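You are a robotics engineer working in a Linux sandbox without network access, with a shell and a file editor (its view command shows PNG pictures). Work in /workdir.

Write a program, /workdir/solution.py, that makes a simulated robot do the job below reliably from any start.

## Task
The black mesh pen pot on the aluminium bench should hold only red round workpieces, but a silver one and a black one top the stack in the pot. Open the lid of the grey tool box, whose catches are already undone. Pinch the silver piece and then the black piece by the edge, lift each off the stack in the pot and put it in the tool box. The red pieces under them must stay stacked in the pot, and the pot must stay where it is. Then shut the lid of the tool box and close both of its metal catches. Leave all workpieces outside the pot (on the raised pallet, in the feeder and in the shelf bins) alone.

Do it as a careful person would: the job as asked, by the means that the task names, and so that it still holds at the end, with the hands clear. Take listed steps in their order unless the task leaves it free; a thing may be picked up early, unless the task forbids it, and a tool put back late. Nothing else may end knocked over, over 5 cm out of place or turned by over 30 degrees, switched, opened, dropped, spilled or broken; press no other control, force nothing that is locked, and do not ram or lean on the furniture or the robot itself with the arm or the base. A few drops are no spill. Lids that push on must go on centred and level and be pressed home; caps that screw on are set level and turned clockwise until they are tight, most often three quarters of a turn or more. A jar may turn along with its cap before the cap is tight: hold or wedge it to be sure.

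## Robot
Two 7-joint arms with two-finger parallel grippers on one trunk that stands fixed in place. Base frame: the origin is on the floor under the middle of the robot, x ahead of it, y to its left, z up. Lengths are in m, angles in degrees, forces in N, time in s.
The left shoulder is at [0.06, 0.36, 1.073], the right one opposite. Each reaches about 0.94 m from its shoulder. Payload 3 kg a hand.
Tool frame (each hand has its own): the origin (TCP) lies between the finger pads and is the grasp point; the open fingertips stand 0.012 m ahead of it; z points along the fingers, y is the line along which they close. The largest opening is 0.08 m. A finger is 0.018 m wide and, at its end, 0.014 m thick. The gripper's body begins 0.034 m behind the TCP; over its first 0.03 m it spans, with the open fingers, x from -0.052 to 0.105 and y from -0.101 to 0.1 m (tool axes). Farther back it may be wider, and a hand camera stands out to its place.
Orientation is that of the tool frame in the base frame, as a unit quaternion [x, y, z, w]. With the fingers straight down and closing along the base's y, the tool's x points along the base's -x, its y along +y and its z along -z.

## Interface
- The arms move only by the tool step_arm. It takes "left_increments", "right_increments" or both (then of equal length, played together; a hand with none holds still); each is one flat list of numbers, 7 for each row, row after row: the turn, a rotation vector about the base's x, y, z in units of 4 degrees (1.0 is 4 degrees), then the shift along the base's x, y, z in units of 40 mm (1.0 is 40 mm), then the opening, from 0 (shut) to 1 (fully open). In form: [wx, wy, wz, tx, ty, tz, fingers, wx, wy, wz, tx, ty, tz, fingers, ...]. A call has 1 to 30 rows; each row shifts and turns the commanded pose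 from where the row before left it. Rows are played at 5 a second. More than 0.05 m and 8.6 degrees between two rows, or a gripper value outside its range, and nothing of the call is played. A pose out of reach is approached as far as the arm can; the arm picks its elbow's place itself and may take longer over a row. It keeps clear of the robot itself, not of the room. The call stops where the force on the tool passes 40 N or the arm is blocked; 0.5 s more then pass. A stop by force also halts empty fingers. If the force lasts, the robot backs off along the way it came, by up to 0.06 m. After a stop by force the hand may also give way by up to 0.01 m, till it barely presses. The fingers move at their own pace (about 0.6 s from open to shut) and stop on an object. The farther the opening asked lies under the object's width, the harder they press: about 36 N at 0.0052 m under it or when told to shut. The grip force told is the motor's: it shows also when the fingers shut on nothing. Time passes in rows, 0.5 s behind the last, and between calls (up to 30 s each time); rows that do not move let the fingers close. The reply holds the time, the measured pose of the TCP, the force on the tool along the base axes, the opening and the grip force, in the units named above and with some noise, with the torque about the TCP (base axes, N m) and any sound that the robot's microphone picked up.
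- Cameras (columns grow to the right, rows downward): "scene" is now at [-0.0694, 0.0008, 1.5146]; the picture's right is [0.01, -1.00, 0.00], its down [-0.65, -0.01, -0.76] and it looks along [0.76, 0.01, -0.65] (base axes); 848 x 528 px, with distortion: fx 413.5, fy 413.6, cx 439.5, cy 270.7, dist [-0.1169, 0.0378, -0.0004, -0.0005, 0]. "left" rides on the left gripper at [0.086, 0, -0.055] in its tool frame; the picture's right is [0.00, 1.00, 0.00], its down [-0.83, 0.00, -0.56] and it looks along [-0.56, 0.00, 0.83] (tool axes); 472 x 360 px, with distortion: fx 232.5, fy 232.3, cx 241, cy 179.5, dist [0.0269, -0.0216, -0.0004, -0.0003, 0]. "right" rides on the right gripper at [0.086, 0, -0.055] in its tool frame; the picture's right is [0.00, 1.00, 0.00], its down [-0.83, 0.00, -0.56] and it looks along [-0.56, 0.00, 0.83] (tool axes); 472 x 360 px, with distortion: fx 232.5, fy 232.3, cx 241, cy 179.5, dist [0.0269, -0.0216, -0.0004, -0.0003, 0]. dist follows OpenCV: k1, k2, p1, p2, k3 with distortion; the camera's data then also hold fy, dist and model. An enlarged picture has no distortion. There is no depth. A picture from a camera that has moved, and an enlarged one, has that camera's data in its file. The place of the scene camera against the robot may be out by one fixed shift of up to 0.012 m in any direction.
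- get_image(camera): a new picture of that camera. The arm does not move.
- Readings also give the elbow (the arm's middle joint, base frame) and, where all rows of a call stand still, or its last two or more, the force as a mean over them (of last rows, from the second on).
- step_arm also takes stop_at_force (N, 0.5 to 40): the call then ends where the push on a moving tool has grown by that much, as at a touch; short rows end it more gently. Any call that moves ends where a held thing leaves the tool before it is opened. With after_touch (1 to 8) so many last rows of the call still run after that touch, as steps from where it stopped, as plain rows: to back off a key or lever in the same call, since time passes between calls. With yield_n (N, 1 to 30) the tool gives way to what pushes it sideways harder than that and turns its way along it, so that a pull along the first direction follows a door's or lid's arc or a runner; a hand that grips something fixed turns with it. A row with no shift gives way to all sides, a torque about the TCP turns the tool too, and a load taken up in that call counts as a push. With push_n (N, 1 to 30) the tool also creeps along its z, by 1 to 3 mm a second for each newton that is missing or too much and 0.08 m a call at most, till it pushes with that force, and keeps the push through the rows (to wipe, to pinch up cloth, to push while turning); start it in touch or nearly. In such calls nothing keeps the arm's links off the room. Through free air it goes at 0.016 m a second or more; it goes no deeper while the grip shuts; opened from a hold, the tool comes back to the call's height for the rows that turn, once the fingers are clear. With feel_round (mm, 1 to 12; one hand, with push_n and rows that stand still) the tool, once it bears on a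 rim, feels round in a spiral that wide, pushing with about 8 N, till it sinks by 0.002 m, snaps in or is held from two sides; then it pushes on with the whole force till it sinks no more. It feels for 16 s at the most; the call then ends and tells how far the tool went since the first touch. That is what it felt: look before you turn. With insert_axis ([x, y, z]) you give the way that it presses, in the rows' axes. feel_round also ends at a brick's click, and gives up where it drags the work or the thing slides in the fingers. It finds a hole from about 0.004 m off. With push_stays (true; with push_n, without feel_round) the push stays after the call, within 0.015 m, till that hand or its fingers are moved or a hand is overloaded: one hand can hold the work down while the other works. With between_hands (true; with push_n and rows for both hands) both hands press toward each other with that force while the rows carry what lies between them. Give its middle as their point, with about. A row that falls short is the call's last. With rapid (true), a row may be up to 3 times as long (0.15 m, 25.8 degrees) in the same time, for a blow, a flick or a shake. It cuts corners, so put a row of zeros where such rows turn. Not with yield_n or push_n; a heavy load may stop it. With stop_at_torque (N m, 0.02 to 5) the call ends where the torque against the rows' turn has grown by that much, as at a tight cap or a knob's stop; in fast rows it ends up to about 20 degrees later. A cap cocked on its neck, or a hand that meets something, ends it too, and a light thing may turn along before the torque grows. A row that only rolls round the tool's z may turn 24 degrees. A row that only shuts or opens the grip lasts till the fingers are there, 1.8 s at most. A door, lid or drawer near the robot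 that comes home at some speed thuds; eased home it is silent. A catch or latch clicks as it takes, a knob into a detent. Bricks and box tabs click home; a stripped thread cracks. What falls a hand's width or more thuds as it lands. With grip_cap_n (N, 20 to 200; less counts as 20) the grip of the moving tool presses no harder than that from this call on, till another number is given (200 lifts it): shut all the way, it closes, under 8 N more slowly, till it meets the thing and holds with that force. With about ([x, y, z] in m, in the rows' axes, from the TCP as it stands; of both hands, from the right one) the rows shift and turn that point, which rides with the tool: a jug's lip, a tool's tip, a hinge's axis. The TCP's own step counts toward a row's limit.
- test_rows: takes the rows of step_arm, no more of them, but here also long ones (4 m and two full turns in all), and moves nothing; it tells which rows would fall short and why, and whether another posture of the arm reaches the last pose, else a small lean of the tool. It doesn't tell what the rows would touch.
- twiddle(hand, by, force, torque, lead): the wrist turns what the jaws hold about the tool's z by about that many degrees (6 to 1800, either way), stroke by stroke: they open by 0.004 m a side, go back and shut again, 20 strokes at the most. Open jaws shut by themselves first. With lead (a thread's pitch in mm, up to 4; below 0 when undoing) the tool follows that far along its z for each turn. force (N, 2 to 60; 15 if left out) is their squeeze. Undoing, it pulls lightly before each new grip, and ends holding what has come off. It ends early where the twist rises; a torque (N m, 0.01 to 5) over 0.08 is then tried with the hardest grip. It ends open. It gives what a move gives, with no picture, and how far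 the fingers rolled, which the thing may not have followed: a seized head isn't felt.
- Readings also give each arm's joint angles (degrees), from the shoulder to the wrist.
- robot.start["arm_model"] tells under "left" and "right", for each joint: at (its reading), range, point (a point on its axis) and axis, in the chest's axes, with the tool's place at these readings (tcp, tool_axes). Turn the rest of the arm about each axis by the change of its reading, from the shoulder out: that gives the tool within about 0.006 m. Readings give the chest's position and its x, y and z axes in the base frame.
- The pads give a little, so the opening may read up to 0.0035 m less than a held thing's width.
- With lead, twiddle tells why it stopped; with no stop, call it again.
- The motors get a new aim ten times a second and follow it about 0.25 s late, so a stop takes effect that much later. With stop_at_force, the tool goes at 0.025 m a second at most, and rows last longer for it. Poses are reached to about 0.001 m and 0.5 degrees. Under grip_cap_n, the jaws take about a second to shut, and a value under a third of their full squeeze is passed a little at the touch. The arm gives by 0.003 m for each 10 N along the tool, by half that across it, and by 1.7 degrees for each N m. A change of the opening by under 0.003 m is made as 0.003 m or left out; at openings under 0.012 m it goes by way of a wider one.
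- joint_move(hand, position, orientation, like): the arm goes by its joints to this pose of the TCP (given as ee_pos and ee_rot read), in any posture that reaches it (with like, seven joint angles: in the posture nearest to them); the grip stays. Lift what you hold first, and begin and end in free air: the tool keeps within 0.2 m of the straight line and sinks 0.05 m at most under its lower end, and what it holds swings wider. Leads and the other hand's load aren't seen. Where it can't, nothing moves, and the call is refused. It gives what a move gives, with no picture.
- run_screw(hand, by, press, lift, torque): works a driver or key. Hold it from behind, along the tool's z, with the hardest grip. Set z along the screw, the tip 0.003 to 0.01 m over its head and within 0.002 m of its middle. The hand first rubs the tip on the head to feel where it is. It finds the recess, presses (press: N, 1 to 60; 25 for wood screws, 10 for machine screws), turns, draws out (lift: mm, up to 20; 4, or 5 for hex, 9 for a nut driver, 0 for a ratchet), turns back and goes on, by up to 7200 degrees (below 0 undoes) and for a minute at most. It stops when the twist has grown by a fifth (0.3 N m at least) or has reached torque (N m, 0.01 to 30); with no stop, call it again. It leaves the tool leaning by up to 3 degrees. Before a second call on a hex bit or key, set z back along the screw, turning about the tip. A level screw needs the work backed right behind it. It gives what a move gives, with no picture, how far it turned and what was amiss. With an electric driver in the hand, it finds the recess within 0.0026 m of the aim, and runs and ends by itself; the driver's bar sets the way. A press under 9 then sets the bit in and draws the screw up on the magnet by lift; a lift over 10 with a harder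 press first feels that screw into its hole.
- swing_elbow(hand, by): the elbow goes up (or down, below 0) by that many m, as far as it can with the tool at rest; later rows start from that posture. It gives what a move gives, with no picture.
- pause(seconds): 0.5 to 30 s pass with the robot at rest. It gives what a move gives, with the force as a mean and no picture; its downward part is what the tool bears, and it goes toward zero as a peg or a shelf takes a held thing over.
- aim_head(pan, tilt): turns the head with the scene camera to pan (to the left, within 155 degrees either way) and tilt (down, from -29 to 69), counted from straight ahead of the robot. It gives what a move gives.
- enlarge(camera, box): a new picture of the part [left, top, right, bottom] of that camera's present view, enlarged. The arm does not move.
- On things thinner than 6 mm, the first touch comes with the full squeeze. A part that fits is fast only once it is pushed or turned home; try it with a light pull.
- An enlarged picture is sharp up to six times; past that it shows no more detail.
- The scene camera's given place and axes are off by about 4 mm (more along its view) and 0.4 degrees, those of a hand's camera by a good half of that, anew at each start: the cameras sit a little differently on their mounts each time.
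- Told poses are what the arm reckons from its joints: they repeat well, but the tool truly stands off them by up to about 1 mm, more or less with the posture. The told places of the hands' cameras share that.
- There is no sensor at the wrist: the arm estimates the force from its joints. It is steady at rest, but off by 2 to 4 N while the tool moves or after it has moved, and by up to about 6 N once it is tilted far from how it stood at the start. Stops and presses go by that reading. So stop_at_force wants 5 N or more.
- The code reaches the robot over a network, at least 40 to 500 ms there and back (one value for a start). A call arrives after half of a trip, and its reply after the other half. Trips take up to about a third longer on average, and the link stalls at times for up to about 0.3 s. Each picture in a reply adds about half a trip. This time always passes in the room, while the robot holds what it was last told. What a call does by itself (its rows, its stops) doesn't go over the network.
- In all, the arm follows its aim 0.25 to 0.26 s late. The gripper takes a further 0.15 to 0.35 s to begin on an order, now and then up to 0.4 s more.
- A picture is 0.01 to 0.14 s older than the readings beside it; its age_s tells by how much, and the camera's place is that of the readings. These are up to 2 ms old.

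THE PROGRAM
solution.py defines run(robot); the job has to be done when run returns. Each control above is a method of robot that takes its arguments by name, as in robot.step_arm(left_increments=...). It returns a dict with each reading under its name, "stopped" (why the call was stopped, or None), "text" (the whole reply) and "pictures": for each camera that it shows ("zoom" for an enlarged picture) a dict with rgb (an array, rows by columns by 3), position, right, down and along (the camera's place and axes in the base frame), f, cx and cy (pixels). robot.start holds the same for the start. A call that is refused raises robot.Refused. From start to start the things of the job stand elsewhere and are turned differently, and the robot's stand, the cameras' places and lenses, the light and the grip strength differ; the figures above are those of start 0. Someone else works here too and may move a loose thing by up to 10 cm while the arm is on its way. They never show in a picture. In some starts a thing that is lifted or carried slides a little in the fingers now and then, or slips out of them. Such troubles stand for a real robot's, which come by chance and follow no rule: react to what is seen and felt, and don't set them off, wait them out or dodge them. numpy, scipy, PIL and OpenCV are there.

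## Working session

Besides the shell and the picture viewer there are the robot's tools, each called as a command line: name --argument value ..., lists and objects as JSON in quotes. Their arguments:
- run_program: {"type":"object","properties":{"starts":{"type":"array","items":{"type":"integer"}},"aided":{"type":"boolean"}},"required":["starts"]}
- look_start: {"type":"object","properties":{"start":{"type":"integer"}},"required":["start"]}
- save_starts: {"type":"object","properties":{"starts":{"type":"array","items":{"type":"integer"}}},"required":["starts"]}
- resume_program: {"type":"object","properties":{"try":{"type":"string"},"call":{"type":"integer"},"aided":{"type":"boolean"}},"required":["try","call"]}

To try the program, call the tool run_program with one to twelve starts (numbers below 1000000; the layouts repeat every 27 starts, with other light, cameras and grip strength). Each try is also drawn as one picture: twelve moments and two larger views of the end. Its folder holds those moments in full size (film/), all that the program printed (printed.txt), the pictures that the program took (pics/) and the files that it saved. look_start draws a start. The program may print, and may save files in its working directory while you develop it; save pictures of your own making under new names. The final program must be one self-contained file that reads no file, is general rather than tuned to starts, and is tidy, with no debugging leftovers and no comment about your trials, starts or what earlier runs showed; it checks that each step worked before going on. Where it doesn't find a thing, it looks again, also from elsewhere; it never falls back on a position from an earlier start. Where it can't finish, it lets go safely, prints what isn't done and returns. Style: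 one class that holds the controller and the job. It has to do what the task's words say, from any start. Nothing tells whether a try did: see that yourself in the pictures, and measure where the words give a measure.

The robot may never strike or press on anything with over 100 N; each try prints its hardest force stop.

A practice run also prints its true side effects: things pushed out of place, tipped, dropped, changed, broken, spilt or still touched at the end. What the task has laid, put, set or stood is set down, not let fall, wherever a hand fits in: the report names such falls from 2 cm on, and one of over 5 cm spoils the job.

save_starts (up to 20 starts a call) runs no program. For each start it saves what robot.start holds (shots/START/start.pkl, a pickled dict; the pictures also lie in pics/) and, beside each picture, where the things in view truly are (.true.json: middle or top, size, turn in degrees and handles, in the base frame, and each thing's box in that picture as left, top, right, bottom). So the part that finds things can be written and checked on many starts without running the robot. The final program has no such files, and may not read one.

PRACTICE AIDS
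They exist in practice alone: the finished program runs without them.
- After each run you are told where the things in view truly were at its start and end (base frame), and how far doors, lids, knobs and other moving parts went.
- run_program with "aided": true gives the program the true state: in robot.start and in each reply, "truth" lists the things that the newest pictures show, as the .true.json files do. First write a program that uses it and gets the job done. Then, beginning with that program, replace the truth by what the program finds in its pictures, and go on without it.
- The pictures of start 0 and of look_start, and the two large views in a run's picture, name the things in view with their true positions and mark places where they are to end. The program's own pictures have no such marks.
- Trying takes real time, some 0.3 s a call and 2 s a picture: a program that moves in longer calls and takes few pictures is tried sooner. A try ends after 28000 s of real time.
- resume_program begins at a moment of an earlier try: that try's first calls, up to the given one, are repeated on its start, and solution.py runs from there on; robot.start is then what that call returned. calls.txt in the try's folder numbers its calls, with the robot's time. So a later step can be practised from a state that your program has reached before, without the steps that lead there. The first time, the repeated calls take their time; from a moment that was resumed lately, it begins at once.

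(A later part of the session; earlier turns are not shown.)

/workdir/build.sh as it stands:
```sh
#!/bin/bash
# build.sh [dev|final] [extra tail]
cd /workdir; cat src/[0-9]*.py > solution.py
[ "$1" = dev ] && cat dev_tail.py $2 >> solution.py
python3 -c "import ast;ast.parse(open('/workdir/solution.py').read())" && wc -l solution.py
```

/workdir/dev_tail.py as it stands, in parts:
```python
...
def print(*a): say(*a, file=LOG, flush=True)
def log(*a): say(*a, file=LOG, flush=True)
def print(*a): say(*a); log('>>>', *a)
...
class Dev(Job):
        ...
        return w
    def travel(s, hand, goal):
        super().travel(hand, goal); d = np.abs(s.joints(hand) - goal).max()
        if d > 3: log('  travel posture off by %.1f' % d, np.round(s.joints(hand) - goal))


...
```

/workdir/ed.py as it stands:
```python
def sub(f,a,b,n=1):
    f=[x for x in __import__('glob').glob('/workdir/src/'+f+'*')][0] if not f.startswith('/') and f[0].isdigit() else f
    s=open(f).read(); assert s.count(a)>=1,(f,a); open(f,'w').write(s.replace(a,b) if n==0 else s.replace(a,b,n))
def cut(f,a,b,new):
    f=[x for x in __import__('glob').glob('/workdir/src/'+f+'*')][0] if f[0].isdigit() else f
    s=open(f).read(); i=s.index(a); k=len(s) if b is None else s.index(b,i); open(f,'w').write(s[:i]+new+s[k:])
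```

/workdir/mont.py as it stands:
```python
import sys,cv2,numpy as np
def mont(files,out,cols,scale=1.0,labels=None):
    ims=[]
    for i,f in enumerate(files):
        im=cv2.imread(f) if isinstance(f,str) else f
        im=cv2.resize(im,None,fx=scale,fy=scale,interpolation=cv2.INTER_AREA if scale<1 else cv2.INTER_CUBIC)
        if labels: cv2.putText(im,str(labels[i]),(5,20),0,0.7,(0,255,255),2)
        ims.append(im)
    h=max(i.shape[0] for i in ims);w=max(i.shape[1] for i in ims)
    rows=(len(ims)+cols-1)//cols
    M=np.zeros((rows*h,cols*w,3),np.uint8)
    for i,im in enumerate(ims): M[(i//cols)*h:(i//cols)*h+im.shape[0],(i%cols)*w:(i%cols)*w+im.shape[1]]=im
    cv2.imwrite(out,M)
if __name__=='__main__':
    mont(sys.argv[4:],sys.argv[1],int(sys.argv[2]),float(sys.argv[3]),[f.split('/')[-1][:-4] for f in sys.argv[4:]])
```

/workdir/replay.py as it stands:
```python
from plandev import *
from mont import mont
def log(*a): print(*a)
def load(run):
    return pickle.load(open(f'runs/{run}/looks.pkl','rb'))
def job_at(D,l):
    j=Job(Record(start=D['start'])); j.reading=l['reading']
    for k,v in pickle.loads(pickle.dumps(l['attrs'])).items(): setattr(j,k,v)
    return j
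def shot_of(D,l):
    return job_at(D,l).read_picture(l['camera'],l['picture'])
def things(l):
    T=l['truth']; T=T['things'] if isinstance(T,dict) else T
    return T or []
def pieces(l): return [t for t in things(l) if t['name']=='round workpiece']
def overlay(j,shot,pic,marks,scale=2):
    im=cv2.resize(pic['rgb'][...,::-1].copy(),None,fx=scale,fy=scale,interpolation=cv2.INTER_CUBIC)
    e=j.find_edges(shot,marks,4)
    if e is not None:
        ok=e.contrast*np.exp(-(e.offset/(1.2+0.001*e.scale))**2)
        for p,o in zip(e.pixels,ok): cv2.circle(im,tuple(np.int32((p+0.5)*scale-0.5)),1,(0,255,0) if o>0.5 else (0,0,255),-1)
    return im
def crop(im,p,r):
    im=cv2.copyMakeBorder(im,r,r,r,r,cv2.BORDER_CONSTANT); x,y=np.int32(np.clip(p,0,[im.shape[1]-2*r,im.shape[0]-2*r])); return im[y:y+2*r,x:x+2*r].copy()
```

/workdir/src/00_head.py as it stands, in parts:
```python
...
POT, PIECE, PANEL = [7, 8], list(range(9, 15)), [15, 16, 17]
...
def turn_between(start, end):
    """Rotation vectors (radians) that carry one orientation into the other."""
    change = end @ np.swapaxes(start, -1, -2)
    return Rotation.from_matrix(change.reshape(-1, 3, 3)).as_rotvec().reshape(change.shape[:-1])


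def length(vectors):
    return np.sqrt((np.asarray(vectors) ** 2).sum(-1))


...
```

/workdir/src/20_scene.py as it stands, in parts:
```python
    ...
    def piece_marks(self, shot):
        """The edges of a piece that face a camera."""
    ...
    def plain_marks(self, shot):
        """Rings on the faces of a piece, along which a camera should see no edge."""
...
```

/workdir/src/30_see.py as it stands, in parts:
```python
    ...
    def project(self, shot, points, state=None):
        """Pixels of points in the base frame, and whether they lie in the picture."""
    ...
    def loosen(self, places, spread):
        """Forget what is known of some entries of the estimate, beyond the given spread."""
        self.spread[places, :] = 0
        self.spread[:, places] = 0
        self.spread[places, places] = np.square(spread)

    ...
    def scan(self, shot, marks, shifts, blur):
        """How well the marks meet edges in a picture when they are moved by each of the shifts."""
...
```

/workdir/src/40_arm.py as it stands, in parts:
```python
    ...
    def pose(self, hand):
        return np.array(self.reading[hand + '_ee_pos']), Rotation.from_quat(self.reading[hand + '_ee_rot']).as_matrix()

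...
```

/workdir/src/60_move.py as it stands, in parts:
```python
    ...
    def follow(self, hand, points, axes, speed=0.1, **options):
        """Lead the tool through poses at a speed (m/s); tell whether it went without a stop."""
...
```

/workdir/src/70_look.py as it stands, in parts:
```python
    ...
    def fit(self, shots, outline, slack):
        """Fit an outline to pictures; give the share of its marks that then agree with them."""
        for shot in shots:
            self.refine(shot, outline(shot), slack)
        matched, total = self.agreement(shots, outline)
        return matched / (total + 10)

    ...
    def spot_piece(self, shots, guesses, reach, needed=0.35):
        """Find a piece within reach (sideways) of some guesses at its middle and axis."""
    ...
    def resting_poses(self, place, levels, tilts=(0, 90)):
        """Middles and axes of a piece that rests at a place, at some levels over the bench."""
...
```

View /workdir/v/a.png

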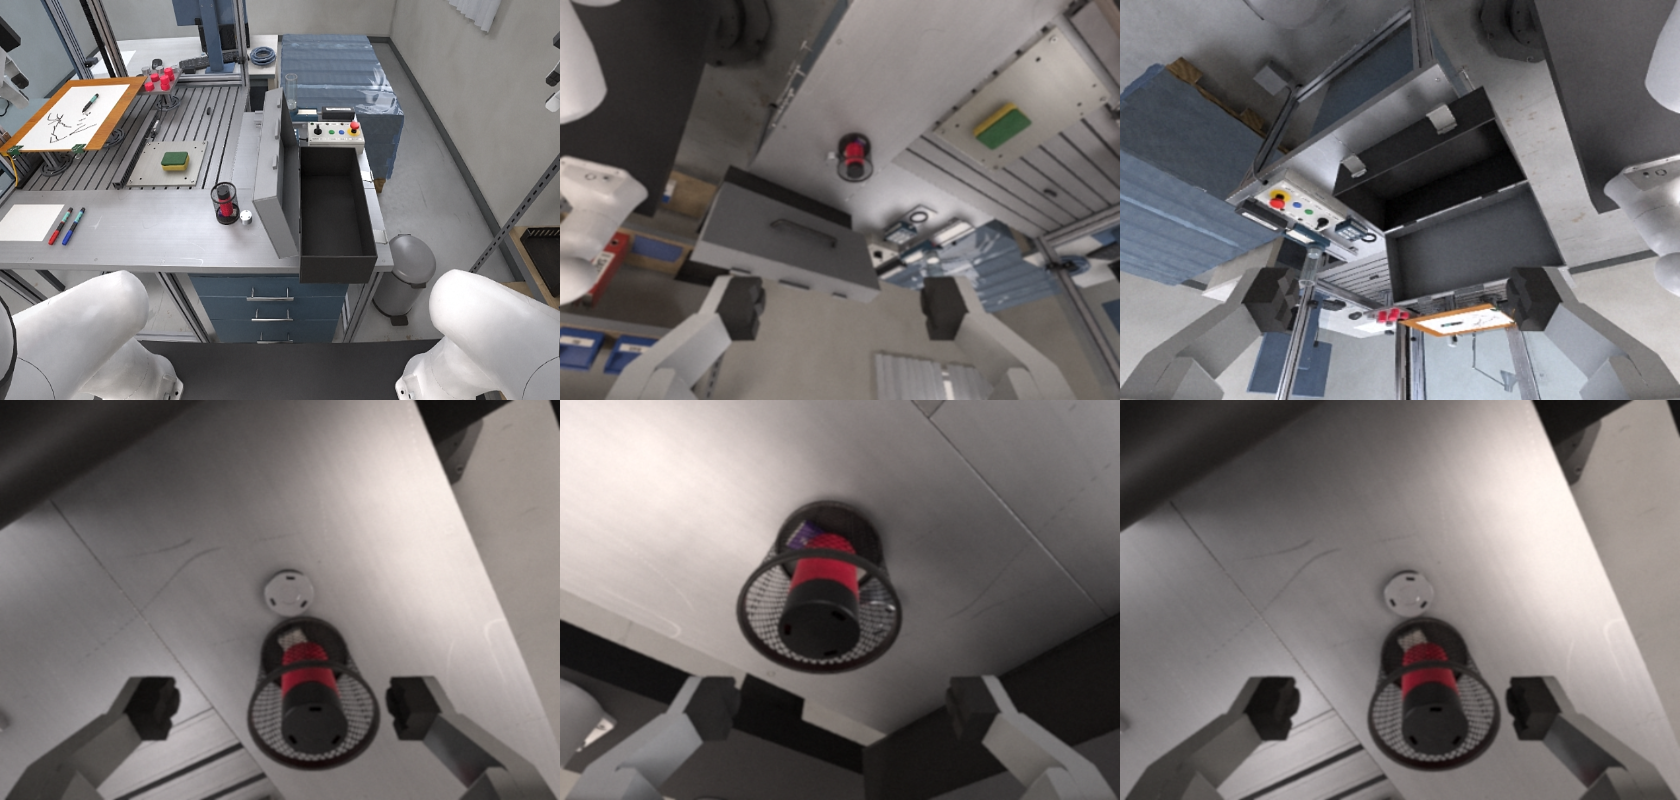

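```bash
cd /workdir; export OMP_NUM_THREADS=1; cat > t3.py <<'E'
from replay import *
D=load('018_start5'); L=D['looks']
ims=[]
for l in L:
    if l['n'] in (89,148): 
        j=job_at(D,l); sh=shot_of(D,l); t=pieces(l)[0]
        j.state[PIECE]=[*t['centre'],0,0,1]; j.loosen(PIECE,[0.003,0.003,0.002]+[0.06]*3)
        r=j.fit([sh],j.piece_marks,0.004); print(r, j.scan(sh,j.plain_marks(sh),np.zeros((1,3)),1.0), j.scan(sh,j.piece_marks(sh),np.zeros((1,3)),1.5), j.state[PIECE])
        p=j.project(sh,j.state[PIECE[:3]])[0]
        ims.append(crop(overlay(j,sh,l['picture'],j.piece_marks(sh),6),p*6,250))
        g=j.resting_poses(np.array([0.514,0.146]),(0,0.008,0.016),range(0,91,18))
        print(j.spot_piece([sh],g,0.015,0.2), j.state[PIECE])
cv2.imwrite('v/a.png',np.hstack(ims))
E
python3 t3.py
```

```text
0.6987590697514758 [0.13405435] [0.4488527] [ 0.50873208  0.14558774  0.79115622 -0.00285142  0.00247501  0.99998561]
True [ 5.08621036e-01  1.45847405e-01  7.90322029e-01 -1.38071746e-03
  1.61650727e-05  9.99998894e-01]
0.7074898667943258 [0.14144032] [0.43648735] [ 0.5090731   0.14553139  0.79108102 -0.00424006  0.0010468   0.99997883]
True [ 0.51662559  0.14519339  0.80744672 -0.42490291 -0.41546486  0.80416468]
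```

View /workdir/v/a.png

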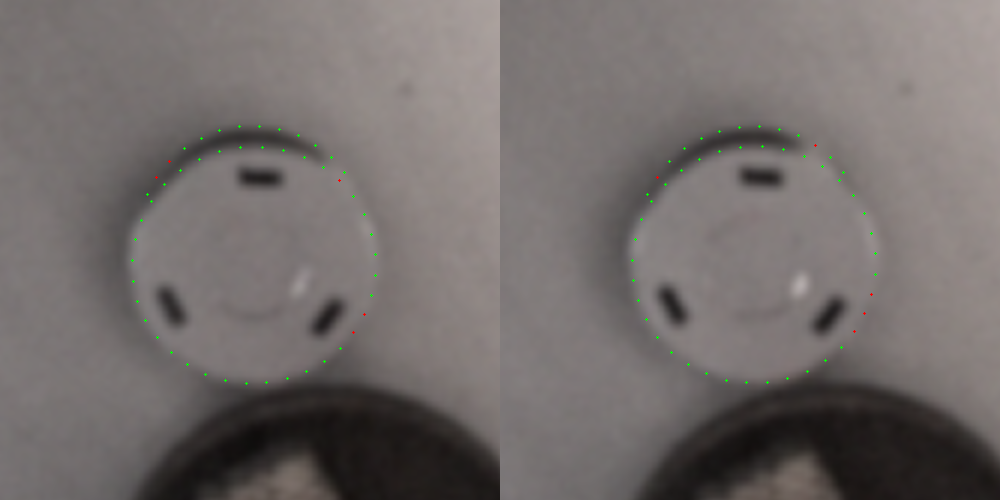

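```bash
cd /workdir; ./build.sh dev
```

```text
1474 solution.py
```

run_program --starts '[100,101,102,103,104,105,106,107,108,109,110,111]'

```text
start 100: the program ran to its end; ended at 241 s after 131 calls; force stops 0; side effects: none; picture: runs/019_start100/film.png
truly, at the start (base frame, m): tool box lid middle [0.522, -0.161, 0.946], turned to -0.0 degrees (shut 0.0, open 105.0); round workpiece middle [0.53, 0.26, 0.897], turned -90.0 degrees; tool box middle [0.523, -0.163, 0.841], turned 100.0 degrees; round workpiece middle [0.53, 0.26, 0.874], turned -90.0 degrees; tool box left catch middle [0.436, -0.309, 0.861], turned to 100.0 degrees (shut 0.0, open 100.0); tool box right catch middle [0.656, -0.269, 0.861], turned to 100.0 degrees (shut 0.0, open 100.0); round workpiece middle [0.53, 0.26, 0.852], turned -90.0 degrees
truly, at the end (base frame, m): tool box lid middle [0.519, -0.149, 0.946], turned to -0.0 degrees (shut 0.0, open 105.0); round workpiece middle [0.588, -0.101, 0.795], turned -121.0 degrees; tool box middle [0.519, -0.151, 0.841], turned 100.0 degrees; round workpiece middle [0.555, -0.169, 0.795], turned 169.0 degrees; tool box left catch middle [0.428, -0.277, 0.901], turned to 0.0 degrees (shut 0.0, open 100.0); tool box right catch middle [0.648, -0.237, 0.901], turned to 0.0 degrees (shut 0.0, open 100.0); round workpiece middle [0.529, 0.262, 0.852], turned -90.0 degrees
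truly, parts that move: tool box lid turns from 0 (shut) to 105 (open) degrees: -0 at the start, -0 to 105 on the way, -0 at the end; tool box left catch turns from 0 (shut) to 100 (open) degrees: 100 at the start, -0 to 100 on the way, 0 at the end; tool box right catch turns from 0 (shut) to 100 (open) degrees: 100 at the start, -0 to 100 on the way, 0 at the end; emergency stop button slides from 0 (shut) to 6 (open) mm: 0 at the start, 0 to 0 on the way, 0 at the end; TEST key slides from 0 (shut) to 2 (open) mm: -0 at the start, -0 to -0 on the way, -0 at the end; main switch turns from 0 (shut) to 90 (open) degrees: 0 at the start, 0 to 0 on the way, 0 at the end; top bench drawer unit drawer slides from 0 (shut) to 455 (open) mm: 0 at the start, 0 to 0 on the way, 0 at the end; feeder pusher slides from 0 (shut) to 75 (open) mm: 0 at the start, 0 to 0 on the way, 0 at the end
The job is done.

start 101: the program ran to its end; ended at 211 s after 133 calls; force stops 0; side effects: none; picture: runs/019_start101/film.png
truly, at the start (base frame, m): tool box lid middle [0.585, -0.17, 0.946], turned to -0.0 degrees (shut 0.0, open 105.0); round workpiece middle [0.806, 0.127, 0.897], turned -135.0 degrees; tool box middle [0.583, -0.17, 0.841], turned -17.0 degrees; round workpiece middle [0.806, 0.127, 0.874], turned -135.0 degrees; tool box left catch middle [0.493, -0.026, 0.861], turned to 100.0 degrees (shut 0.0, open 100.0); tool box right catch middle [0.428, -0.24, 0.861], turned to 100.0 degrees (shut 0.0, open 100.0); round workpiece middle [0.806, 0.127, 0.852], turned -135.0 degrees
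truly, at the end (base frame, m): tool box lid middle [0.591, -0.17, 0.946], turned to -0.0 degrees (shut 0.0, open 105.0); tool box middle [0.589, -0.17, 0.841], turned -17.0 degrees; tool box left catch middle [0.519, -0.031, 0.901], turned to 0.0 degrees (shut 0.0, open 100.0); tool box right catch middle [0.454, -0.246, 0.901], turned to 0.0 degrees (shut 0.0, open 100.0); round workpiece middle [0.806, 0.128, 0.852], turned -135.0 degrees
truly, parts that move: tool box lid turns from 0 (shut) to 105 (open) degrees: -0 at the start, -0 to 105 on the way, -0 at the end; tool box left catch turns from 0 (shut) to 100 (open) degrees: 100 at the start, -0 to 100 on the way, 0 at the end; tool box right catch turns from 0 (shut) to 100 (open) degrees: 100 at the start, -0 to 100 on the way, 0 at the end; emergency stop button slides from 0 (shut) to 6 (open) mm: 0 at the start, 0 to 0 on the way, 0 at the end; TEST key slides from 0 (shut) to 2 (open) mm: -0 at the start, -0 to -0 on the way, -0 at the end; FEED key slides from 0 (shut) to 2 (open) mm: -0 at the start, -0 to -0 on the way, -0 at the end; feeder pusher slides from 0 (shut) to 75 (open) mm: 0 at the start, 0 to 0 on the way, 0 at the end; top bench drawer unit drawer slides from 0 (shut) to 455 (open) mm: 0 at the start, 0 to 0 on the way, 0 at the end
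The job is done.

start 102: the program ran to its end; ended at 195 s after 117 calls; force stops 0; side effects: none; picture: runs/019_start102/film.png
truly, at the start (base frame, m): tool box lid middle [0.622, -0.037, 0.946], turned to -0.0 degrees (shut 0.0, open 105.0); round workpiece middle [0.53, 0.26, 0.897], turned -90.0 degrees; tool box middle [0.621, -0.038, 0.841], turned 30.0 degrees; round workpiece middle [0.53, 0.26, 0.874], turned -90.0 degrees; tool box left catch middle [0.453, -0.006, 0.861], turned to 100.0 degrees (shut 0.0, open 100.0); tool box right catch middle [0.566, -0.199, 0.861], turned to 100.0 degrees (shut 0.0, open 100.0); round workpiece middle [0.53, 0.26, 0.852], turned -90.0 degrees
truly, at the end (base frame, m): tool box lid middle [0.625, -0.036, 0.946], turned to -0.0 degrees (shut 0.0, open 105.0); tool box middle [0.624, -0.037, 0.841], turned 30.0 degrees; tool box left catch middle [0.475, 0.006, 0.901], turned to 0.0 degrees (shut 0.0, open 100.0); tool box right catch middle [0.587, -0.188, 0.901], turned to 0.0 degrees (shut 0.0, open 100.0); round workpiece middle [0.53, 0.26, 0.852], turned -90.0 degrees
truly, parts that move: tool box lid turns from 0 (shut) to 105 (open) degrees: -0 at the start, -0 to 105 on the way, -0 at the end; tool box left catch turns from 0 (shut) to 100 (open) degrees: 100 at the start, -0 to 100 on the way, 0 at the end; tool box right catch turns from 0 (shut) to 100 (open) degrees: 100 at the start, -0 to 100 on the way, 0 at the end; FEED key slides from 0 (shut) to 2 (open) mm: -0 at the start, -0 to -0 on the way, -0 at the end; main switch turns from 0 (shut) to 90 (open) degrees: 0 at the start, 0 to 0 on the way, 0 at the end; TEST key slides from 0 (shut) to 2 (open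) mm: -0 at the start, -0 to -0 on the way, -0 at the end; emergency stop button slides from 0 (shut) to 6 (open) mm: 0 at the start, 0 to 0 on the way, 0 at the end; top bench drawer unit drawer slides from 0 (shut) to 455 (open) mm: 0 at the start, 0 to 0 on the way, 0 at the end
The job is done.

start 103: the program ran to its end; ended at 217 s after 124 calls; force stops 0; side effects: none; picture: runs/019_start103/film.png
truly, at the start (base frame, m): tool box lid middle [0.598, -0.162, 0.946], turned to -0.0 degrees (shut 0.0, open 105.0); round workpiece middle [0.58, 0.16, 0.897], turned -90.0 degrees; tool box middle [0.598, -0.164, 0.841], turned 73.0 degrees; round workpiece middle [0.58, 0.16, 0.874], turned -90.0 degrees; tool box left catch middle [0.454, -0.255, 0.861], turned to 100.0 degrees (shut 0.0, open 100.0); tool box right catch middle [0.669, -0.319, 0.861], turned to 100.0 degrees (shut 0.0, open 100.0); round workpiece middle [0.58, 0.16, 0.852], turned -90.0 degrees
truly, at the end (base frame, m): tool box lid middle [0.599, -0.16, 0.946], turned to -0.0 degrees (shut 0.0, open 105.0); round workpiece middle [0.523, -0.164, 0.795], turned -79.0 degrees; tool box middle [0.599, -0.161, 0.841], turned 74.0 degrees; round workpiece middle [0.577, -0.128, 0.795], turned 51.0 degrees; tool box left catch middle [0.461, -0.233, 0.901], turned to 0.0 degrees (shut 0.0, open 100.0); tool box right catch middle [0.676, -0.296, 0.901], turned to 0.0 degrees (shut 0.0, open 100.0); round workpiece middle [0.58, 0.16, 0.852], turned -90.0 degrees
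truly, parts that move: tool box lid turns from 0 (shut) to 105 (open) degrees: -0 at the start, -0 to 105 on the way, -0 at the end; tool box left catch turns from 0 (shut) to 100 (open) degrees: 100 at the start, -0 to 100 on the way, 0 at the end; tool box right catch turns from 0 (shut) to 100 (open) degrees: 100 at the start, -0 to 100 on the way, 0 at the end; emergency stop button slides from 0 (shut) to 6 (open) mm: 0 at the start, 0 to 0 on the way, 0 at the end; TEST key slides from 0 (shut) to 2 (open) mm: -0 at the start, -0 to -0 on the way, -0 at the end; main switch turns from 0 (shut) to 90 (open) degrees: 0 at the start, 0 to 0 on the way, 0 at the end; clip handle turns from -1 (shut) to 23 (open) degrees: -1.1 at the start, -1.1 to -1.1 on the way, -1.1 at the end; top bench drawer unit drawer slides from 0 (shut) to 455 (open) mm: 0 at the start, 0 to 0 on the way, 0 at the end
The job is done.

start 104: the program ran to its end; ended at 297 s after 152 calls; force stops 0; side effects: none; picture: runs/019_start104/film.png
truly, at the start (base frame, m): tool box lid middle [0.564, -0.088, 0.946], turned to -0.0 degrees (shut 0.0, open 105.0); round workpiece middle [0.53, 0.21, 0.897], turned -90.0 degrees; tool box middle [0.562, -0.089, 0.841], turned 25.0 degrees; round workpiece middle [0.53, 0.21, 0.874], turned -90.0 degrees; tool box left catch middle [0.399, -0.043, 0.861], turned to 100.0 degrees (shut 0.0, open 100.0); tool box right catch middle [0.495, -0.245, 0.861], turned to 100.0 degrees (shut 0.0, open 100.0); round workpiece middle [0.53, 0.21, 0.852], turned -90.0 degrees
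truly, at the end (base frame, m): tool box lid middle [0.566, -0.086, 0.946], turned to -0.0 degrees (shut 0.0, open 105.0); tool box middle [0.565, -0.087, 0.841], turned 25.0 degrees; tool box left catch middle [0.42, -0.032, 0.901], turned to 0.0 degrees (shut 0.0, open 100.0); tool box right catch middle [0.515, -0.234, 0.901], turned to 0.0 degrees (shut 0.0, open 100.0); round workpiece middle [0.53, 0.21, 0.852], turned -90.0 degrees
truly, parts that move: tool box lid turns from 0 (shut) to 105 (open) degrees: -0 at the start, -0 to 105 on the way, -0 at the end; tool box left catch turns from 0 (shut) to 100 (open) degrees: 100 at the start, -0 to 100 on the way, 0 at the end; tool box right catch turns from 0 (shut) to 100 (open) degrees: 100 at the start, -0 to 100 on the way, 0 at the end; main switch turns from 0 (shut) to 90 (open) degrees: 0 at the start, 0 to 0 on the way, 0 at the end; FEED key slides from 0 (shut) to 2 (open) mm: -0 at the start, -0 to -0 on the way, -0 at the end; TEST key slides from 0 (shut) to 2 (open) mm: -0 at the start, -0 to -0 on the way, -0 at the end; top bench drawer unit drawer slides from 0 (shut) to 455 (open) mm: 0 at the start, 0 to 0 on the way, 0 at the end; emergency stop button slides from 0 (shut) to 6 (open) mm: 0 at the start, 0 to 0 on the way, 0 at the end
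While trying to put the silver piece in the box: the silver piece is not where it was expected.
The job is done.

start 105: the program ran to its end; ended at 379 s after 182 calls; force stops 0; side effects: none; picture: runs/019_start105/film.png
truly, at the start (base frame, m): tool box lid middle [0.495, -0.199, 0.946], turned to -0.0 degrees (shut 0.0, open 105.0); round workpiece middle [0.53, 0.16, 0.897], turned -90.0 degrees; tool box middle [0.493, -0.2, 0.841], turned 23.0 degrees; round workpiece middle [0.53, 0.16, 0.874], turned -90.0 degrees; tool box left catch middle [0.332, -0.146, 0.861], turned to 100.0 degrees (shut 0.0, open 100.0); tool box right catch middle [0.419, -0.353, 0.861], turned to 100.0 degrees (shut 0.0, open 100.0); round workpiece middle [0.53, 0.16, 0.852], turned -90.0 degrees
truly, at the end (base frame, m): tool box lid middle [0.5, -0.196, 0.946], turned to -0.0 degrees (shut 0.0, open 105.0); tool box middle [0.498, -0.196, 0.841], turned 23.0 degrees; tool box left catch middle [0.356, -0.134, 0.901], turned to 0.0 degrees (shut 0.0, open 100.0); tool box right catch middle [0.442, -0.341, 0.901], turned to 0.0 degrees (shut 0.0, open 100.0); round workpiece middle [0.531, 0.16, 0.852], turned -90.0 degrees
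truly, parts that move: tool box lid turns from 0 (shut) to 105 (open) degrees: -0 at the start, -0 to 105 on the way, -0 at the end; tool box left catch turns from 0 (shut) to 100 (open) degrees: 100 at the start, -0 to 100 on the way, 0 at the end; tool box right catch turns from 0 (shut) to 100 (open) degrees: 100 at the start, -0 to 100 on the way, 0 at the end; main switch turns from 0 (shut) to 90 (open) degrees: 0 at the start, 0 to 0 on the way, 0 at the end; FEED key slides from 0 (shut) to 2 (open) mm: -0 at the start, -0 to -0 on the way, -0 at the end; TEST key slides from 0 (shut) to 2 (open) mm: -0 at the start, -0 to -0 on the way, -0 at the end; emergency stop button slides from 0 (shut) to 6 (open) mm: 0 at the start, 0 to 0 on the way, 0 at the end; top bench drawer unit drawer slides from 0 (shut) to 455 (open) mm: 0 at the start, 0 to 0 on the way, 0 at the end
While trying to put the black piece in the box: the left hand fell short of its aim.
The job is done.

start 106: the program ran to its end; ended at 300 s after 178 calls; force stops 0; side effects: none; picture: runs/019_start106/film.png
truly, at the start (base frame, m): tool box lid middle [0.634, -0.073, 0.946], turned to -0.0 degrees (shut 0.0, open 105.0); round workpiece middle [0.58, 0.26, 0.897], turned -90.0 degrees; tool box middle [0.633, -0.074, 0.841], turned 41.0 degrees; round workpiece middle [0.58, 0.26, 0.874], turned -90.0 degrees; tool box left catch middle [0.463, -0.075, 0.861], turned to 100.0 degrees (shut 0.0, open 100.0); tool box right catch middle [0.611, -0.243, 0.861], turned to 100.0 degrees (shut 0.0, open 100.0); round workpiece middle [0.58, 0.26, 0.852], turned -90.0 degrees
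truly, at the end (base frame, m): tool box lid middle [0.637, -0.068, 0.946], turned to -0.0 degrees (shut 0.0, open 105.0); round workpiece middle [0.561, -0.036, 0.795], turned -169.0 degrees; tool box middle [0.636, -0.07, 0.841], turned 41.0 degrees; round workpiece middle [0.659, -0.151, 0.795], turned -137.0 degrees; tool box left catch middle [0.481, -0.057, 0.901], turned to 0.0 degrees (shut 0.0, open 100.0); tool box right catch middle [0.629, -0.225, 0.901], turned to 0.0 degrees (shut 0.0, open 100.0); round workpiece middle [0.584, 0.261, 0.852], turned -90.0 degrees
truly, parts that move: tool box lid turns from 0 (shut) to 105 (open) degrees: -0 at the start, -0 to 105 on the way, -0 at the end; tool box left catch turns from 0 (shut) to 100 (open) degrees: 100 at the start, -0 to 100 on the way, 0 at the end; tool box right catch turns from 0 (shut) to 100 (open) degrees: 100 at the start, -0 to 100 on the way, 0 at the end; emergency stop button slides from 0 (shut) to 6 (open) mm: 0 at the start, 0 to 0 on the way, 0 at the end; TEST key slides from 0 (shut) to 2 (open) mm: -0 at the start, -0 to -0 on the way, -0 at the end; main switch turns from 0 (shut) to 90 (open) degrees: 0 at the start, 0 to 0 on the way, 0 at the end; top bench drawer unit drawer slides from 0 (shut) to 455 (open) mm: 0 at the start, 0 to 0 on the way, 0 at the end; FEED key slides from 0 (shut) to 2 (open) mm: -0 at the start, -0 to -0 on the way, -0 at the end
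While trying to put the black piece in the box: the left hand fell short of its aim.
While trying to put the black piece in the box: the left hand fell short of its aim.
The job is done.

start 107: the program ran to its end; ended at 265 s after 125 calls; force stops 0; side effects: none; picture: runs/019_start107/film.png
truly, at the start (base frame, m): tool box lid middle [0.523, 0.069, 0.946], turned to -0.0 degrees (shut 0.0, open 105.0); round workpiece middle [0.53, 0.26, 0.897], turned -90.0 degrees; tool box middle [0.522, 0.071, 0.841], turned -81.0 degrees; round workpiece middle [0.53, 0.26, 0.874], turned -90.0 degrees; tool box left catch middle [0.612, 0.215, 0.861], turned to 100.0 degrees (shut 0.0, open 100.0); tool box right catch middle [0.391, 0.179, 0.861], turned to 100.0 degrees (shut 0.0, open 100.0); round workpiece middle [0.53, 0.26, 0.852], turned -90.0 degrees
truly, at the end (base frame, m): tool box lid middle [0.524, 0.067, 0.946], turned to -0.0 degrees (shut 0.0, open 105.0); tool box middle [0.524, 0.069, 0.841], turned -80.0 degrees; tool box left catch middle [0.616, 0.193, 0.901], turned to 0.0 degrees (shut 0.0, open 100.0); tool box right catch middle [0.395, 0.156, 0.901], turned to 0.0 degrees (shut 0.0, open 100.0); round workpiece middle [0.532, 0.262, 0.852], turned -90.0 degrees
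truly, parts that move: tool box lid turns from 0 (shut) to 105 (open) degrees: -0 at the start, -0 to 105 on the way, -0 at the end; tool box left catch turns from 0 (shut) to 100 (open) degrees: 100 at the start, -0 to 100 on the way, 0 at the end; tool box right catch turns from 0 (shut) to 100 (open) degrees: 100 at the start, -0 to 100 on the way, 0 at the end; top bench drawer unit drawer slides from 0 (shut) to 455 (open) mm: 0 at the start, 0 to 0 on the way, 0 at the end; main switch turns from 0 (shut) to 90 (open) degrees: 0 at the start, 0 to 0 on the way, 0 at the end; FEED key slides from 0 (shut) to 2 (open) mm: -0 at the start, -0 to -0 on the way, -0 at the end; TEST key slides from 0 (shut) to 2 (open) mm: -0 at the start, -0 to -0 on the way, -0 at the end; emergency stop button slides from 0 (shut) to 6 (open) mm: 0 at the start, 0 to 0 on the way, 0 at the end
The job is done.

start 108: the program ran to its end; ended at 278 s after 180 calls; force stops 0; side effects: none; picture: runs/019_start108/film.png
truly, at the start (base frame, m): tool box lid middle [0.564, -0.193, 0.946], turned to -0.0 degrees (shut 0.0, open 105.0); round workpiece middle [0.58, 0.16, 0.897], turned -90.0 degrees; tool box middle [0.563, -0.195, 0.841], turned 62.0 degrees; round workpiece middle [0.58, 0.16, 0.874], turned -90.0 degrees; tool box left catch middle [0.404, -0.254, 0.861], turned to 100.0 degrees (shut 0.0, open 100.0); tool box right catch middle [0.6, -0.361, 0.861], turned to 100.0 degrees (shut 0.0, open 100.0); round workpiece middle [0.58, 0.16, 0.852], turned -90.0 degrees
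truly, at the end (base frame, m): tool box lid middle [0.568, -0.186, 0.946], turned to -0.0 degrees (shut 0.0, open 105.0); round workpiece middle [0.526, -0.204, 0.795], turned -86.0 degrees; tool box middle [0.567, -0.188, 0.841], turned 61.0 degrees; round workpiece middle [0.517, -0.124, 0.795], turned 38.0 degrees; tool box left catch middle [0.417, -0.229, 0.901], turned to 0.0 degrees (shut 0.0, open 100.0); tool box right catch middle [0.614, -0.336, 0.901], turned to 0.0 degrees (shut 0.0, open 100.0); round workpiece middle [0.583, 0.161, 0.852], turned -91.0 degrees
truly, parts that move: tool box lid turns from 0 (shut) to 105 (open) degrees: -0 at the start, -0 to 105 on the way, -0 at the end; tool box left catch turns from 0 (shut) to 100 (open) degrees: 100 at the start, -0 to 100 on the way, 0 at the end; tool box right catch turns from 0 (shut) to 100 (open) degrees: 100 at the start, -0 to 100 on the way, 0 at the end; emergency stop button slides from 0 (shut) to 6 (open) mm: 0 at the start, 0 to 0 on the way, 0 at the end; main switch turns from 0 (shut) to 90 (open) degrees: 0 at the start, 0 to 0 on the way, 0 at the end; clip handle turns from -1 (shut) to 23 (open) degrees: -1.1 at the start, -1.1 to -1.1 on the way, -1.1 at the end; top bench drawer unit drawer slides from 0 (shut) to 455 (open) mm: 0 at the start, 0 to 0 on the way, 0 at the end; FEED key slides from 0 (shut) to 2 (open) mm: -0 at the start, -0 to -0 on the way, -0 at the end
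While trying to put the silver piece in the box: the left hand fell short of its aim.
The job is done.

start 109: the program ran to its end; ended at 213 s after 123 calls; force stops 0; side effects: none; picture: runs/019_start109/film.png
truly, at the start (base frame, m): tool box lid middle [0.432, -0.124, 0.946], turned to -0.0 degrees (shut 0.0, open 105.0); round workpiece middle [0.48, 0.21, 0.897], turned -90.0 degrees; tool box middle [0.43, -0.125, 0.841], turned 7.0 degrees; round workpiece middle [0.48, 0.21, 0.874], turned -90.0 degrees; tool box left catch middle [0.289, -0.03, 0.861], turned to 100.0 degrees (shut 0.0, open 100.0); tool box right catch middle [0.317, -0.252, 0.861], turned to 100.0 degrees (shut 0.0, open 100.0); round workpiece middle [0.48, 0.21, 0.852], turned -90.0 degrees; round workpiece middle [0.48, 0.21, 0.829], turned -90.0 degrees
truly, at the end (base frame, m): tool box lid middle [0.435, -0.122, 0.946], turned to -0.0 degrees (shut 0.0, open 105.0); tool box middle [0.433, -0.122, 0.841], turned 7.0 degrees; tool box left catch middle [0.313, -0.024, 0.901], turned to 0.0 degrees (shut 0.0, open 100.0); tool box right catch middle [0.34, -0.246, 0.901], turned to 0.0 degrees (shut 0.0, open 100.0); round workpiece middle [0.48, 0.21, 0.852], turned -90.0 degrees
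truly, parts that move: tool box lid turns from 0 (shut) to 105 (open) degrees: -0 at the start, -0 to 105 on the way, -0 at the end; tool box left catch turns from 0 (shut) to 100 (open) degrees: 100 at the start, -0 to 100 on the way, 0 at the end; tool box right catch turns from 0 (shut) to 100 (open) degrees: 100 at the start, -0 to 100 on the way, 0 at the end; main switch turns from 0 (shut) to 90 (open) degrees: 0 at the start, 0 to 0 on the way, 0 at the end; FEED key slides from 0 (shut) to 2 (open) mm: -0 at the start, -0 to -0 on the way, -0 at the end; TEST key slides from 0 (shut) to 2 (open) mm: -0 at the start, -0 to -0 on the way, -0 at the end; emergency stop button slides from 0 (shut) to 6 (open) mm: 0 at the start, 0 to 0 on the way, 0 at the end; top bench drawer unit drawer slides from 0 (shut) to 455 (open) mm: 0 at the start, 0 to 0 on the way, 0 at the end
The job is done.

start 110: the program ran to its end; ended at 282 s after 154 calls; force stops 0; side effects: none; picture: runs/019_start110/film.png
truly, at the start (base frame, m): tool box lid middle [0.52, -0.036, 0.946], turned to -0.0 degrees (shut 0.0, open 105.0); round workpiece middle [0.53, 0.21, 0.897], turned -90.0 degrees; tool box middle [0.521, -0.038, 0.841], turned 112.0 degrees; round workpiece middle [0.53, 0.21, 0.874], turned -90.0 degrees; tool box left catch middle [0.465, -0.199, 0.861], turned to 100.0 degrees (shut 0.0, open 100.0); tool box right catch middle [0.672, -0.114, 0.861], turned to 100.0 degrees (shut 0.0, open 100.0); round workpiece middle [0.53, 0.21, 0.852], turned -90.0 degrees
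truly, at the end (base frame, m): tool box lid middle [0.455, 0.123, 0.994], turned to 105.0 degrees (shut 0.0, open 105.0); round workpiece middle [0.572, -0.077, 0.795], turned -64.0 degrees; tool box middle [0.521, -0.038, 0.841], turned 112.0 degrees; round workpiece middle [0.53, 0.21, 0.874], turned -90.0 degrees; tool box left catch middle [0.465, -0.199, 0.861], turned to 100.0 degrees (shut 0.0, open 100.0); tool box right catch middle [0.673, -0.114, 0.861], turned to 100.0 degrees (shut 0.0, open 100.0); round workpiece middle [0.53, 0.21, 0.852], turned -90.0 degrees
truly, parts that move: tool box lid turns from 0 (shut) to 105 (open) degrees: -0 at the start, -0 to 105 on the way, 105 at the end; tool box left catch turns from 0 (shut) to 100 (open) degrees: 100 at the start, 100 to 100 on the way, 100 at the end; tool box right catch turns from 0 (shut) to 100 (open) degrees: 100 at the start, 100 to 100 on the way, 100 at the end; FEED key slides from 0 (shut) to 2 (open) mm: -0 at the start, -0 to -0 on the way, -0 at the end; TEST key slides from 0 (shut) to 2 (open) mm: -0 at the start, -0 to -0 on the way, -0 at the end; emergency stop button slides from 0 (shut) to 6 (open) mm: 0 at the start, 0 to 0 on the way, 0 at the end; main switch turns from 0 (shut) to 90 (open) degrees: 0 at the start, 0 to 0 on the way, 0 at the end; top bench drawer unit drawer slides from 0 (shut) to 455 (open) mm: 0 at the start, 0 to 0 on the way, 0 at the end
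While trying to put the silver piece in the box: the piece is not seen where it was set down.
While trying to put the silver piece in the box: no arm can do this here.
While trying to put the silver piece in the box: no arm can do this here.
While trying to put the silver piece in the box: no arm can do this here.
While trying to put the silver piece in the box: no arm can do this here.
While trying to put the silver piece in the box: no arm can do this here.
Not done: put the silver piece in the box; put the black piece in the box; shut the lid; close the left catch; close the right catch.

start 111: the program ran to its end; ended at 220 s after 123 calls; force stops 0; side effects: none; picture: runs/019_start111/film.png
truly, at the start (base frame, m): tool box lid middle [0.629, -0.106, 0.946], turned to -0.0 degrees (shut 0.0, open 105.0); round workpiece middle [0.877, 0.057, 0.897], turned -135.0 degrees; tool box middle [0.628, -0.105, 0.841], turned -47.0 degrees; round workpiece middle [0.877, 0.057, 0.874], turned -135.0 degrees; tool box left catch middle [0.624, 0.066, 0.861], turned to 100.0 degrees (shut 0.0, open 100.0); tool box right catch middle [0.459, -0.086, 0.861], turned to 100.0 degrees (shut 0.0, open 100.0); round workpiece middle [0.877, 0.057, 0.852], turned -135.0 degrees
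truly, at the end (base frame, m): tool box lid middle [0.636, -0.109, 0.946], turned to -0.0 degrees (shut 0.0, open 105.0); round workpiece middle [0.726, -0.091, 0.795], turned -161.0 degrees; tool box middle [0.635, -0.108, 0.841], turned -47.0 degrees; round workpiece middle [0.559, -0.132, 0.795], turned 15.0 degrees; tool box left catch middle [0.645, 0.047, 0.901], turned to 0.0 degrees (shut 0.0, open 100.0); tool box right catch middle [0.48, -0.105, 0.901], turned to 0.0 degrees (shut 0.0, open 100.0)
truly, parts that move: tool box lid turns from 0 (shut) to 105 (open) degrees: -0 at the start, -0 to 105 on the way, -0 at the end; tool box left catch turns from 0 (shut) to 100 (open) degrees: 100 at the start, -0 to 100 on the way, 0 at the end; tool box right catch turns from 0 (shut) to 100 (open) degrees: 100 at the start, -0 to 100 on the way, 0 at the end; main switch turns from 0 (shut) to 90 (open) degrees: 0 at the start, 0 to 0 on the way, 0 at the end; FEED key slides from 0 (shut) to 2 (open) mm: -0 at the start, -0 to -0 on the way, -0 at the end; TEST key slides from 0 (shut) to 2 (open) mm: -0 at the start, -0 to -0 on the way, -0 at the end; emergency stop button slides from 0 (shut) to 6 (open) mm: 0 at the start, 0 to 0 on the way, 0 at the end; top bench drawer unit drawer slides from 0 (shut) to 455 (open) mm: 0 at the start, 0 to 0 on the way, 0 at the end
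The job is done.
```

```bash
cd /workdir; for s in 104 105 106 108 110; do echo == $s; grep -B7 -m2 '>>> While' runs/019_start$s/log.txt | cut -c1-150; done; grep -h 'HOLD' runs/019_*/log.txt | awk '{print $NF}' | tr '\n' ' '
```

```text
== 104
  grip #19 0.0699 22.1 at [0.4592, -0.1375, 0.9132]
box #25 t=48 ok [0.65, 0.36, 0.15] [ 0.564 -0.086 25.16 ] lid 105
box #31 t=56 ok [0.68, 0.47, 0.15] [ 0.565 -0.088 25.226] lid 105
pot #31 t=56 ok [0.67, 0.67, 0.67] at [0.528 0.208 0.896]
PLAN pick_route left cost 2.2 [190.0, 0.0] [21, 132, 190, 35]
pot #36 t=71 ok [0.7, 0.7, 0.7] at [0.53  0.21  0.896]
piece #36 t=71 FAIL [0.33] at [0.53  0.21  0.896] tilt 0
>>> While trying to put the silver piece in the box: the silver piece is not where it was expected.
== 105
  grip #70 0.0389 31.7 at [0.5288, 0.1614, 0.8898]
piece #72 t=153 ok [0.7, 0.67, 0.57] at [0.528 0.162 0.948] tilt 1
  HOLD [ 0.1 -0.7 16.3] slid 0.0
PLAN stow_route left cost 1.3 [-0.025, -0.03, 180.0, 0.0, 0.0] [10, 56, 150, 42]
box #79 t=167 ok [0.71] [ 0.496 -0.197 22.488] lid 105
piece #79 t=167 ok [0.6, 0.58, 0.54] at [ 0.483 -0.234  0.939] tilt 1
  HOLD [-0.3 -1.4 21.9] slid 5.6
>>> While trying to put the black piece in the box: the left hand fell short of its aim.
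== 106
piece #58 t=97 ok [0.62] at [ 0.555 -0.039  0.794] tilt 1
PLAN pick_route left cost 2.2 [300.0, 8.0] [26, 84, 192, 39]
pot #64 t=106 ok [0.78, 0.78, 0.78] at [0.579 0.26  0.873]
piece #64 t=106 ok [0.68] at [0.58  0.258 0.873] tilt 1
pot #67 t=109 ok [0.75, 0.75, 0.74] at [0.579 0.26  0.873]
piece #67 t=109 ok [0.69] at [0.58  0.258 0.873] tilt 1
  grip #72 0.0389 26.5 at [0.5812, 0.257, 0.8905]
>>> While trying to put the black piece in the box: the left hand fell short of its aim.
box #79 t=123 ok [0.72, 0.52, 0.18] [ 0.634 -0.071 41.316] lid 105
pot #79 t=123 ok [0.74, 0.74, 0.74] at [0.586 0.263 0.851]
PLAN stow_route left cost 1.1 [-0.025, -0.03, 180.0, 0.0, 0.0] [13, 59, 191, 37]
box #85 t=135 ok [0.8] [ 0.634 -0.07  41.31 ] lid 105
piece #85 t=135 ok [0.72, 0.72, 0.64] at [ 0.634 -0.11   0.946] tilt 7
  HOLD [ 2.6 -0.5 16.7] slid -0.3
>>> While trying to put the black piece in the box: the left hand fell short of its aim.
== 108
piece #48 t=73 ok [0.71, 0.7, 0.68] at [0.585 0.166 0.951] tilt 1
  HOLD [ 2.5  0.1 23.4] slid 18.4
PLAN stow_route left cost 1.3 [-0.04, 0.075, 180.0, 8.0, 0.0] [10, 68, 102, 53]
  travel posture off by 5.5 [-4. -1.  6.  0. -4. -1.  2.]
box #53 t=80 ok [0.74] [ 0.568 -0.189 61.069] lid 105
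piece #53 t=80 ok [0.7, 0.69, 0.57] at [ 0.487 -0.18   0.945] tilt 1
  HOLD [ 2.8  0.1 23.4] slid -0.0
>>> While trying to put the silver piece in the box: the left hand fell short of its aim.
== 110
  HOLD [ 1.7 -0.8  8.4] slid 0.5
PLAN stow_route left cost 7.0 [-0.055, -0.03, 180.0, 24.0, -14.0] [8, 13, 183, 58]
box #54 t=95 ok [0.66] [ 5.22000e-01 -3.70000e-02  1.12035e+02] lid 105
piece #54 t=95 ok [0.39, 0.29, 0.27] at [ 0.574 -0.04   0.945] tilt 21
  HOLD [ 2.6 -0.4  8.6] slid 0.2
   #56 step_arm t=103.0 stopped in row 6 (left hand): the force on the tool changed by as much as was asked; the commanded pose now lies on the row's 
piece #60 t=108 FAIL [0.27] at [ 0.57  -0.077  0.799] tilt 22
>>> While trying to put the silver piece in the box: the piece is not seen where it was set down.
box #67 t=117 ok [0.7, 0.35, 0.22] [ 5.20000e-01 -3.60000e-02  1.12178e+02] lid 105
pot #67 t=117 ok [0.64, 0.64, 0.64] at [0.529 0.208 0.873]
   change [ 0.994 -0.078] 0.046
 inspect [ 0.994 -0.078] 0.04
 inspect [ 0.52  -0.036] 0.08
piece #73 t=128 ok [0.45, 0.3, 0.29] at [ 0.574 -0.078  0.794] tilt 1
piece #78 t=139 ok [0.58, 0.28, 0.27] at [ 0.574 -0.077  0.793] tilt 1
>>> While trying to put the silver piece in the box: no arm can do this here.
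0.3 0.5 0.4 0.5 -0.4 0.7 1.7 -0.1 0.5 0.8 1.3 0.3 18.9 1.0 0.5 1.0 0.7 -0.2 1.5 2.2 1.1 -0.2 0.0 5.6 -0.0 -0.4 -0.3 0.3 -0.3 -0.5 0.7 0.8 -0.2 1.5 5.0 18.4 -0.0 0.6 -0.5 1.5 0.1 -0.4 0.0 0.9 -0.1 0.5 0.2 0.9 -0.3 0.5 1.6 
```

```bash
cd /workdir; ls runs/019_start106; sed -n 64,90p runs/019_start106/calls.txt | cut -c1-220; echo; sed -n 53,60p runs/019_start108/calls.txt | cut -c1-220
```

```text
calls.txt
film
film.png
log.txt
looks.pkl
pics
printed.txt
solution.py
64 106.8 s get_image
65 109.0 s step_arm
66 109.1 s get_image
67 109.4 s get_image
68 110.9 s step_arm
69 113.3 s step_arm
70 114.2 s step_arm
71 115.0 s step_arm
72 116.8 s step_arm
73 119.2 s step_arm
74 120.0 s step_arm
75 121.8 s joint_move
76 123.4 s joint_move
77 123.5 s get_image
78 123.8 s get_image
79 124.0 s get_image
80 130.0 s joint_move
81 131.8 s joint_move
82 133.2 s joint_move
83 134.6 s joint_move
84 134.7 s get_image
85 135.0 s get_image
86 139.6 s step_arm
87 141.4 s step_arm
88 142.3 s step_arm
89 143.1 s step_arm
90 144.9 s step_arm

53 79.8 s get_image
54 84.6 s step_arm
55 86.3 s step_arm
56 87.1 s step_arm
57 87.9 s step_arm
58 89.2 s step_arm
59 92.0 s step_arm
60 92.8 s step_arm
```

```bash
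cd /workdir; python3 - <<'E'
from ed import *
sub('/workdir/dev_tail.py',"    def travel(s, hand, goal):","""    def follow(s, hand, points, axes, *a, **k):
        r = super().follow(hand, points, axes, *a, **k); p, R = s.pose(hand)
        e, t = (p - points[-1]) * 1e3, np.degrees(turn_between(axes[-1], R))
        if length(e) > 1.5 or length(t) > 1: log('   follow #%d' % s.robot.n, traceback.extract_stack()[-2].name, traceback.extract_stack()[-3].name, 'off', np.round(e, 1), np.round(t, 1), 'F', s.reading[hand + '_force'], 'z %.4f' % p[2])
        return r
    def travel(s, hand, goal):""")
E
./build.sh dev
```

```text
1479 solution.py
```

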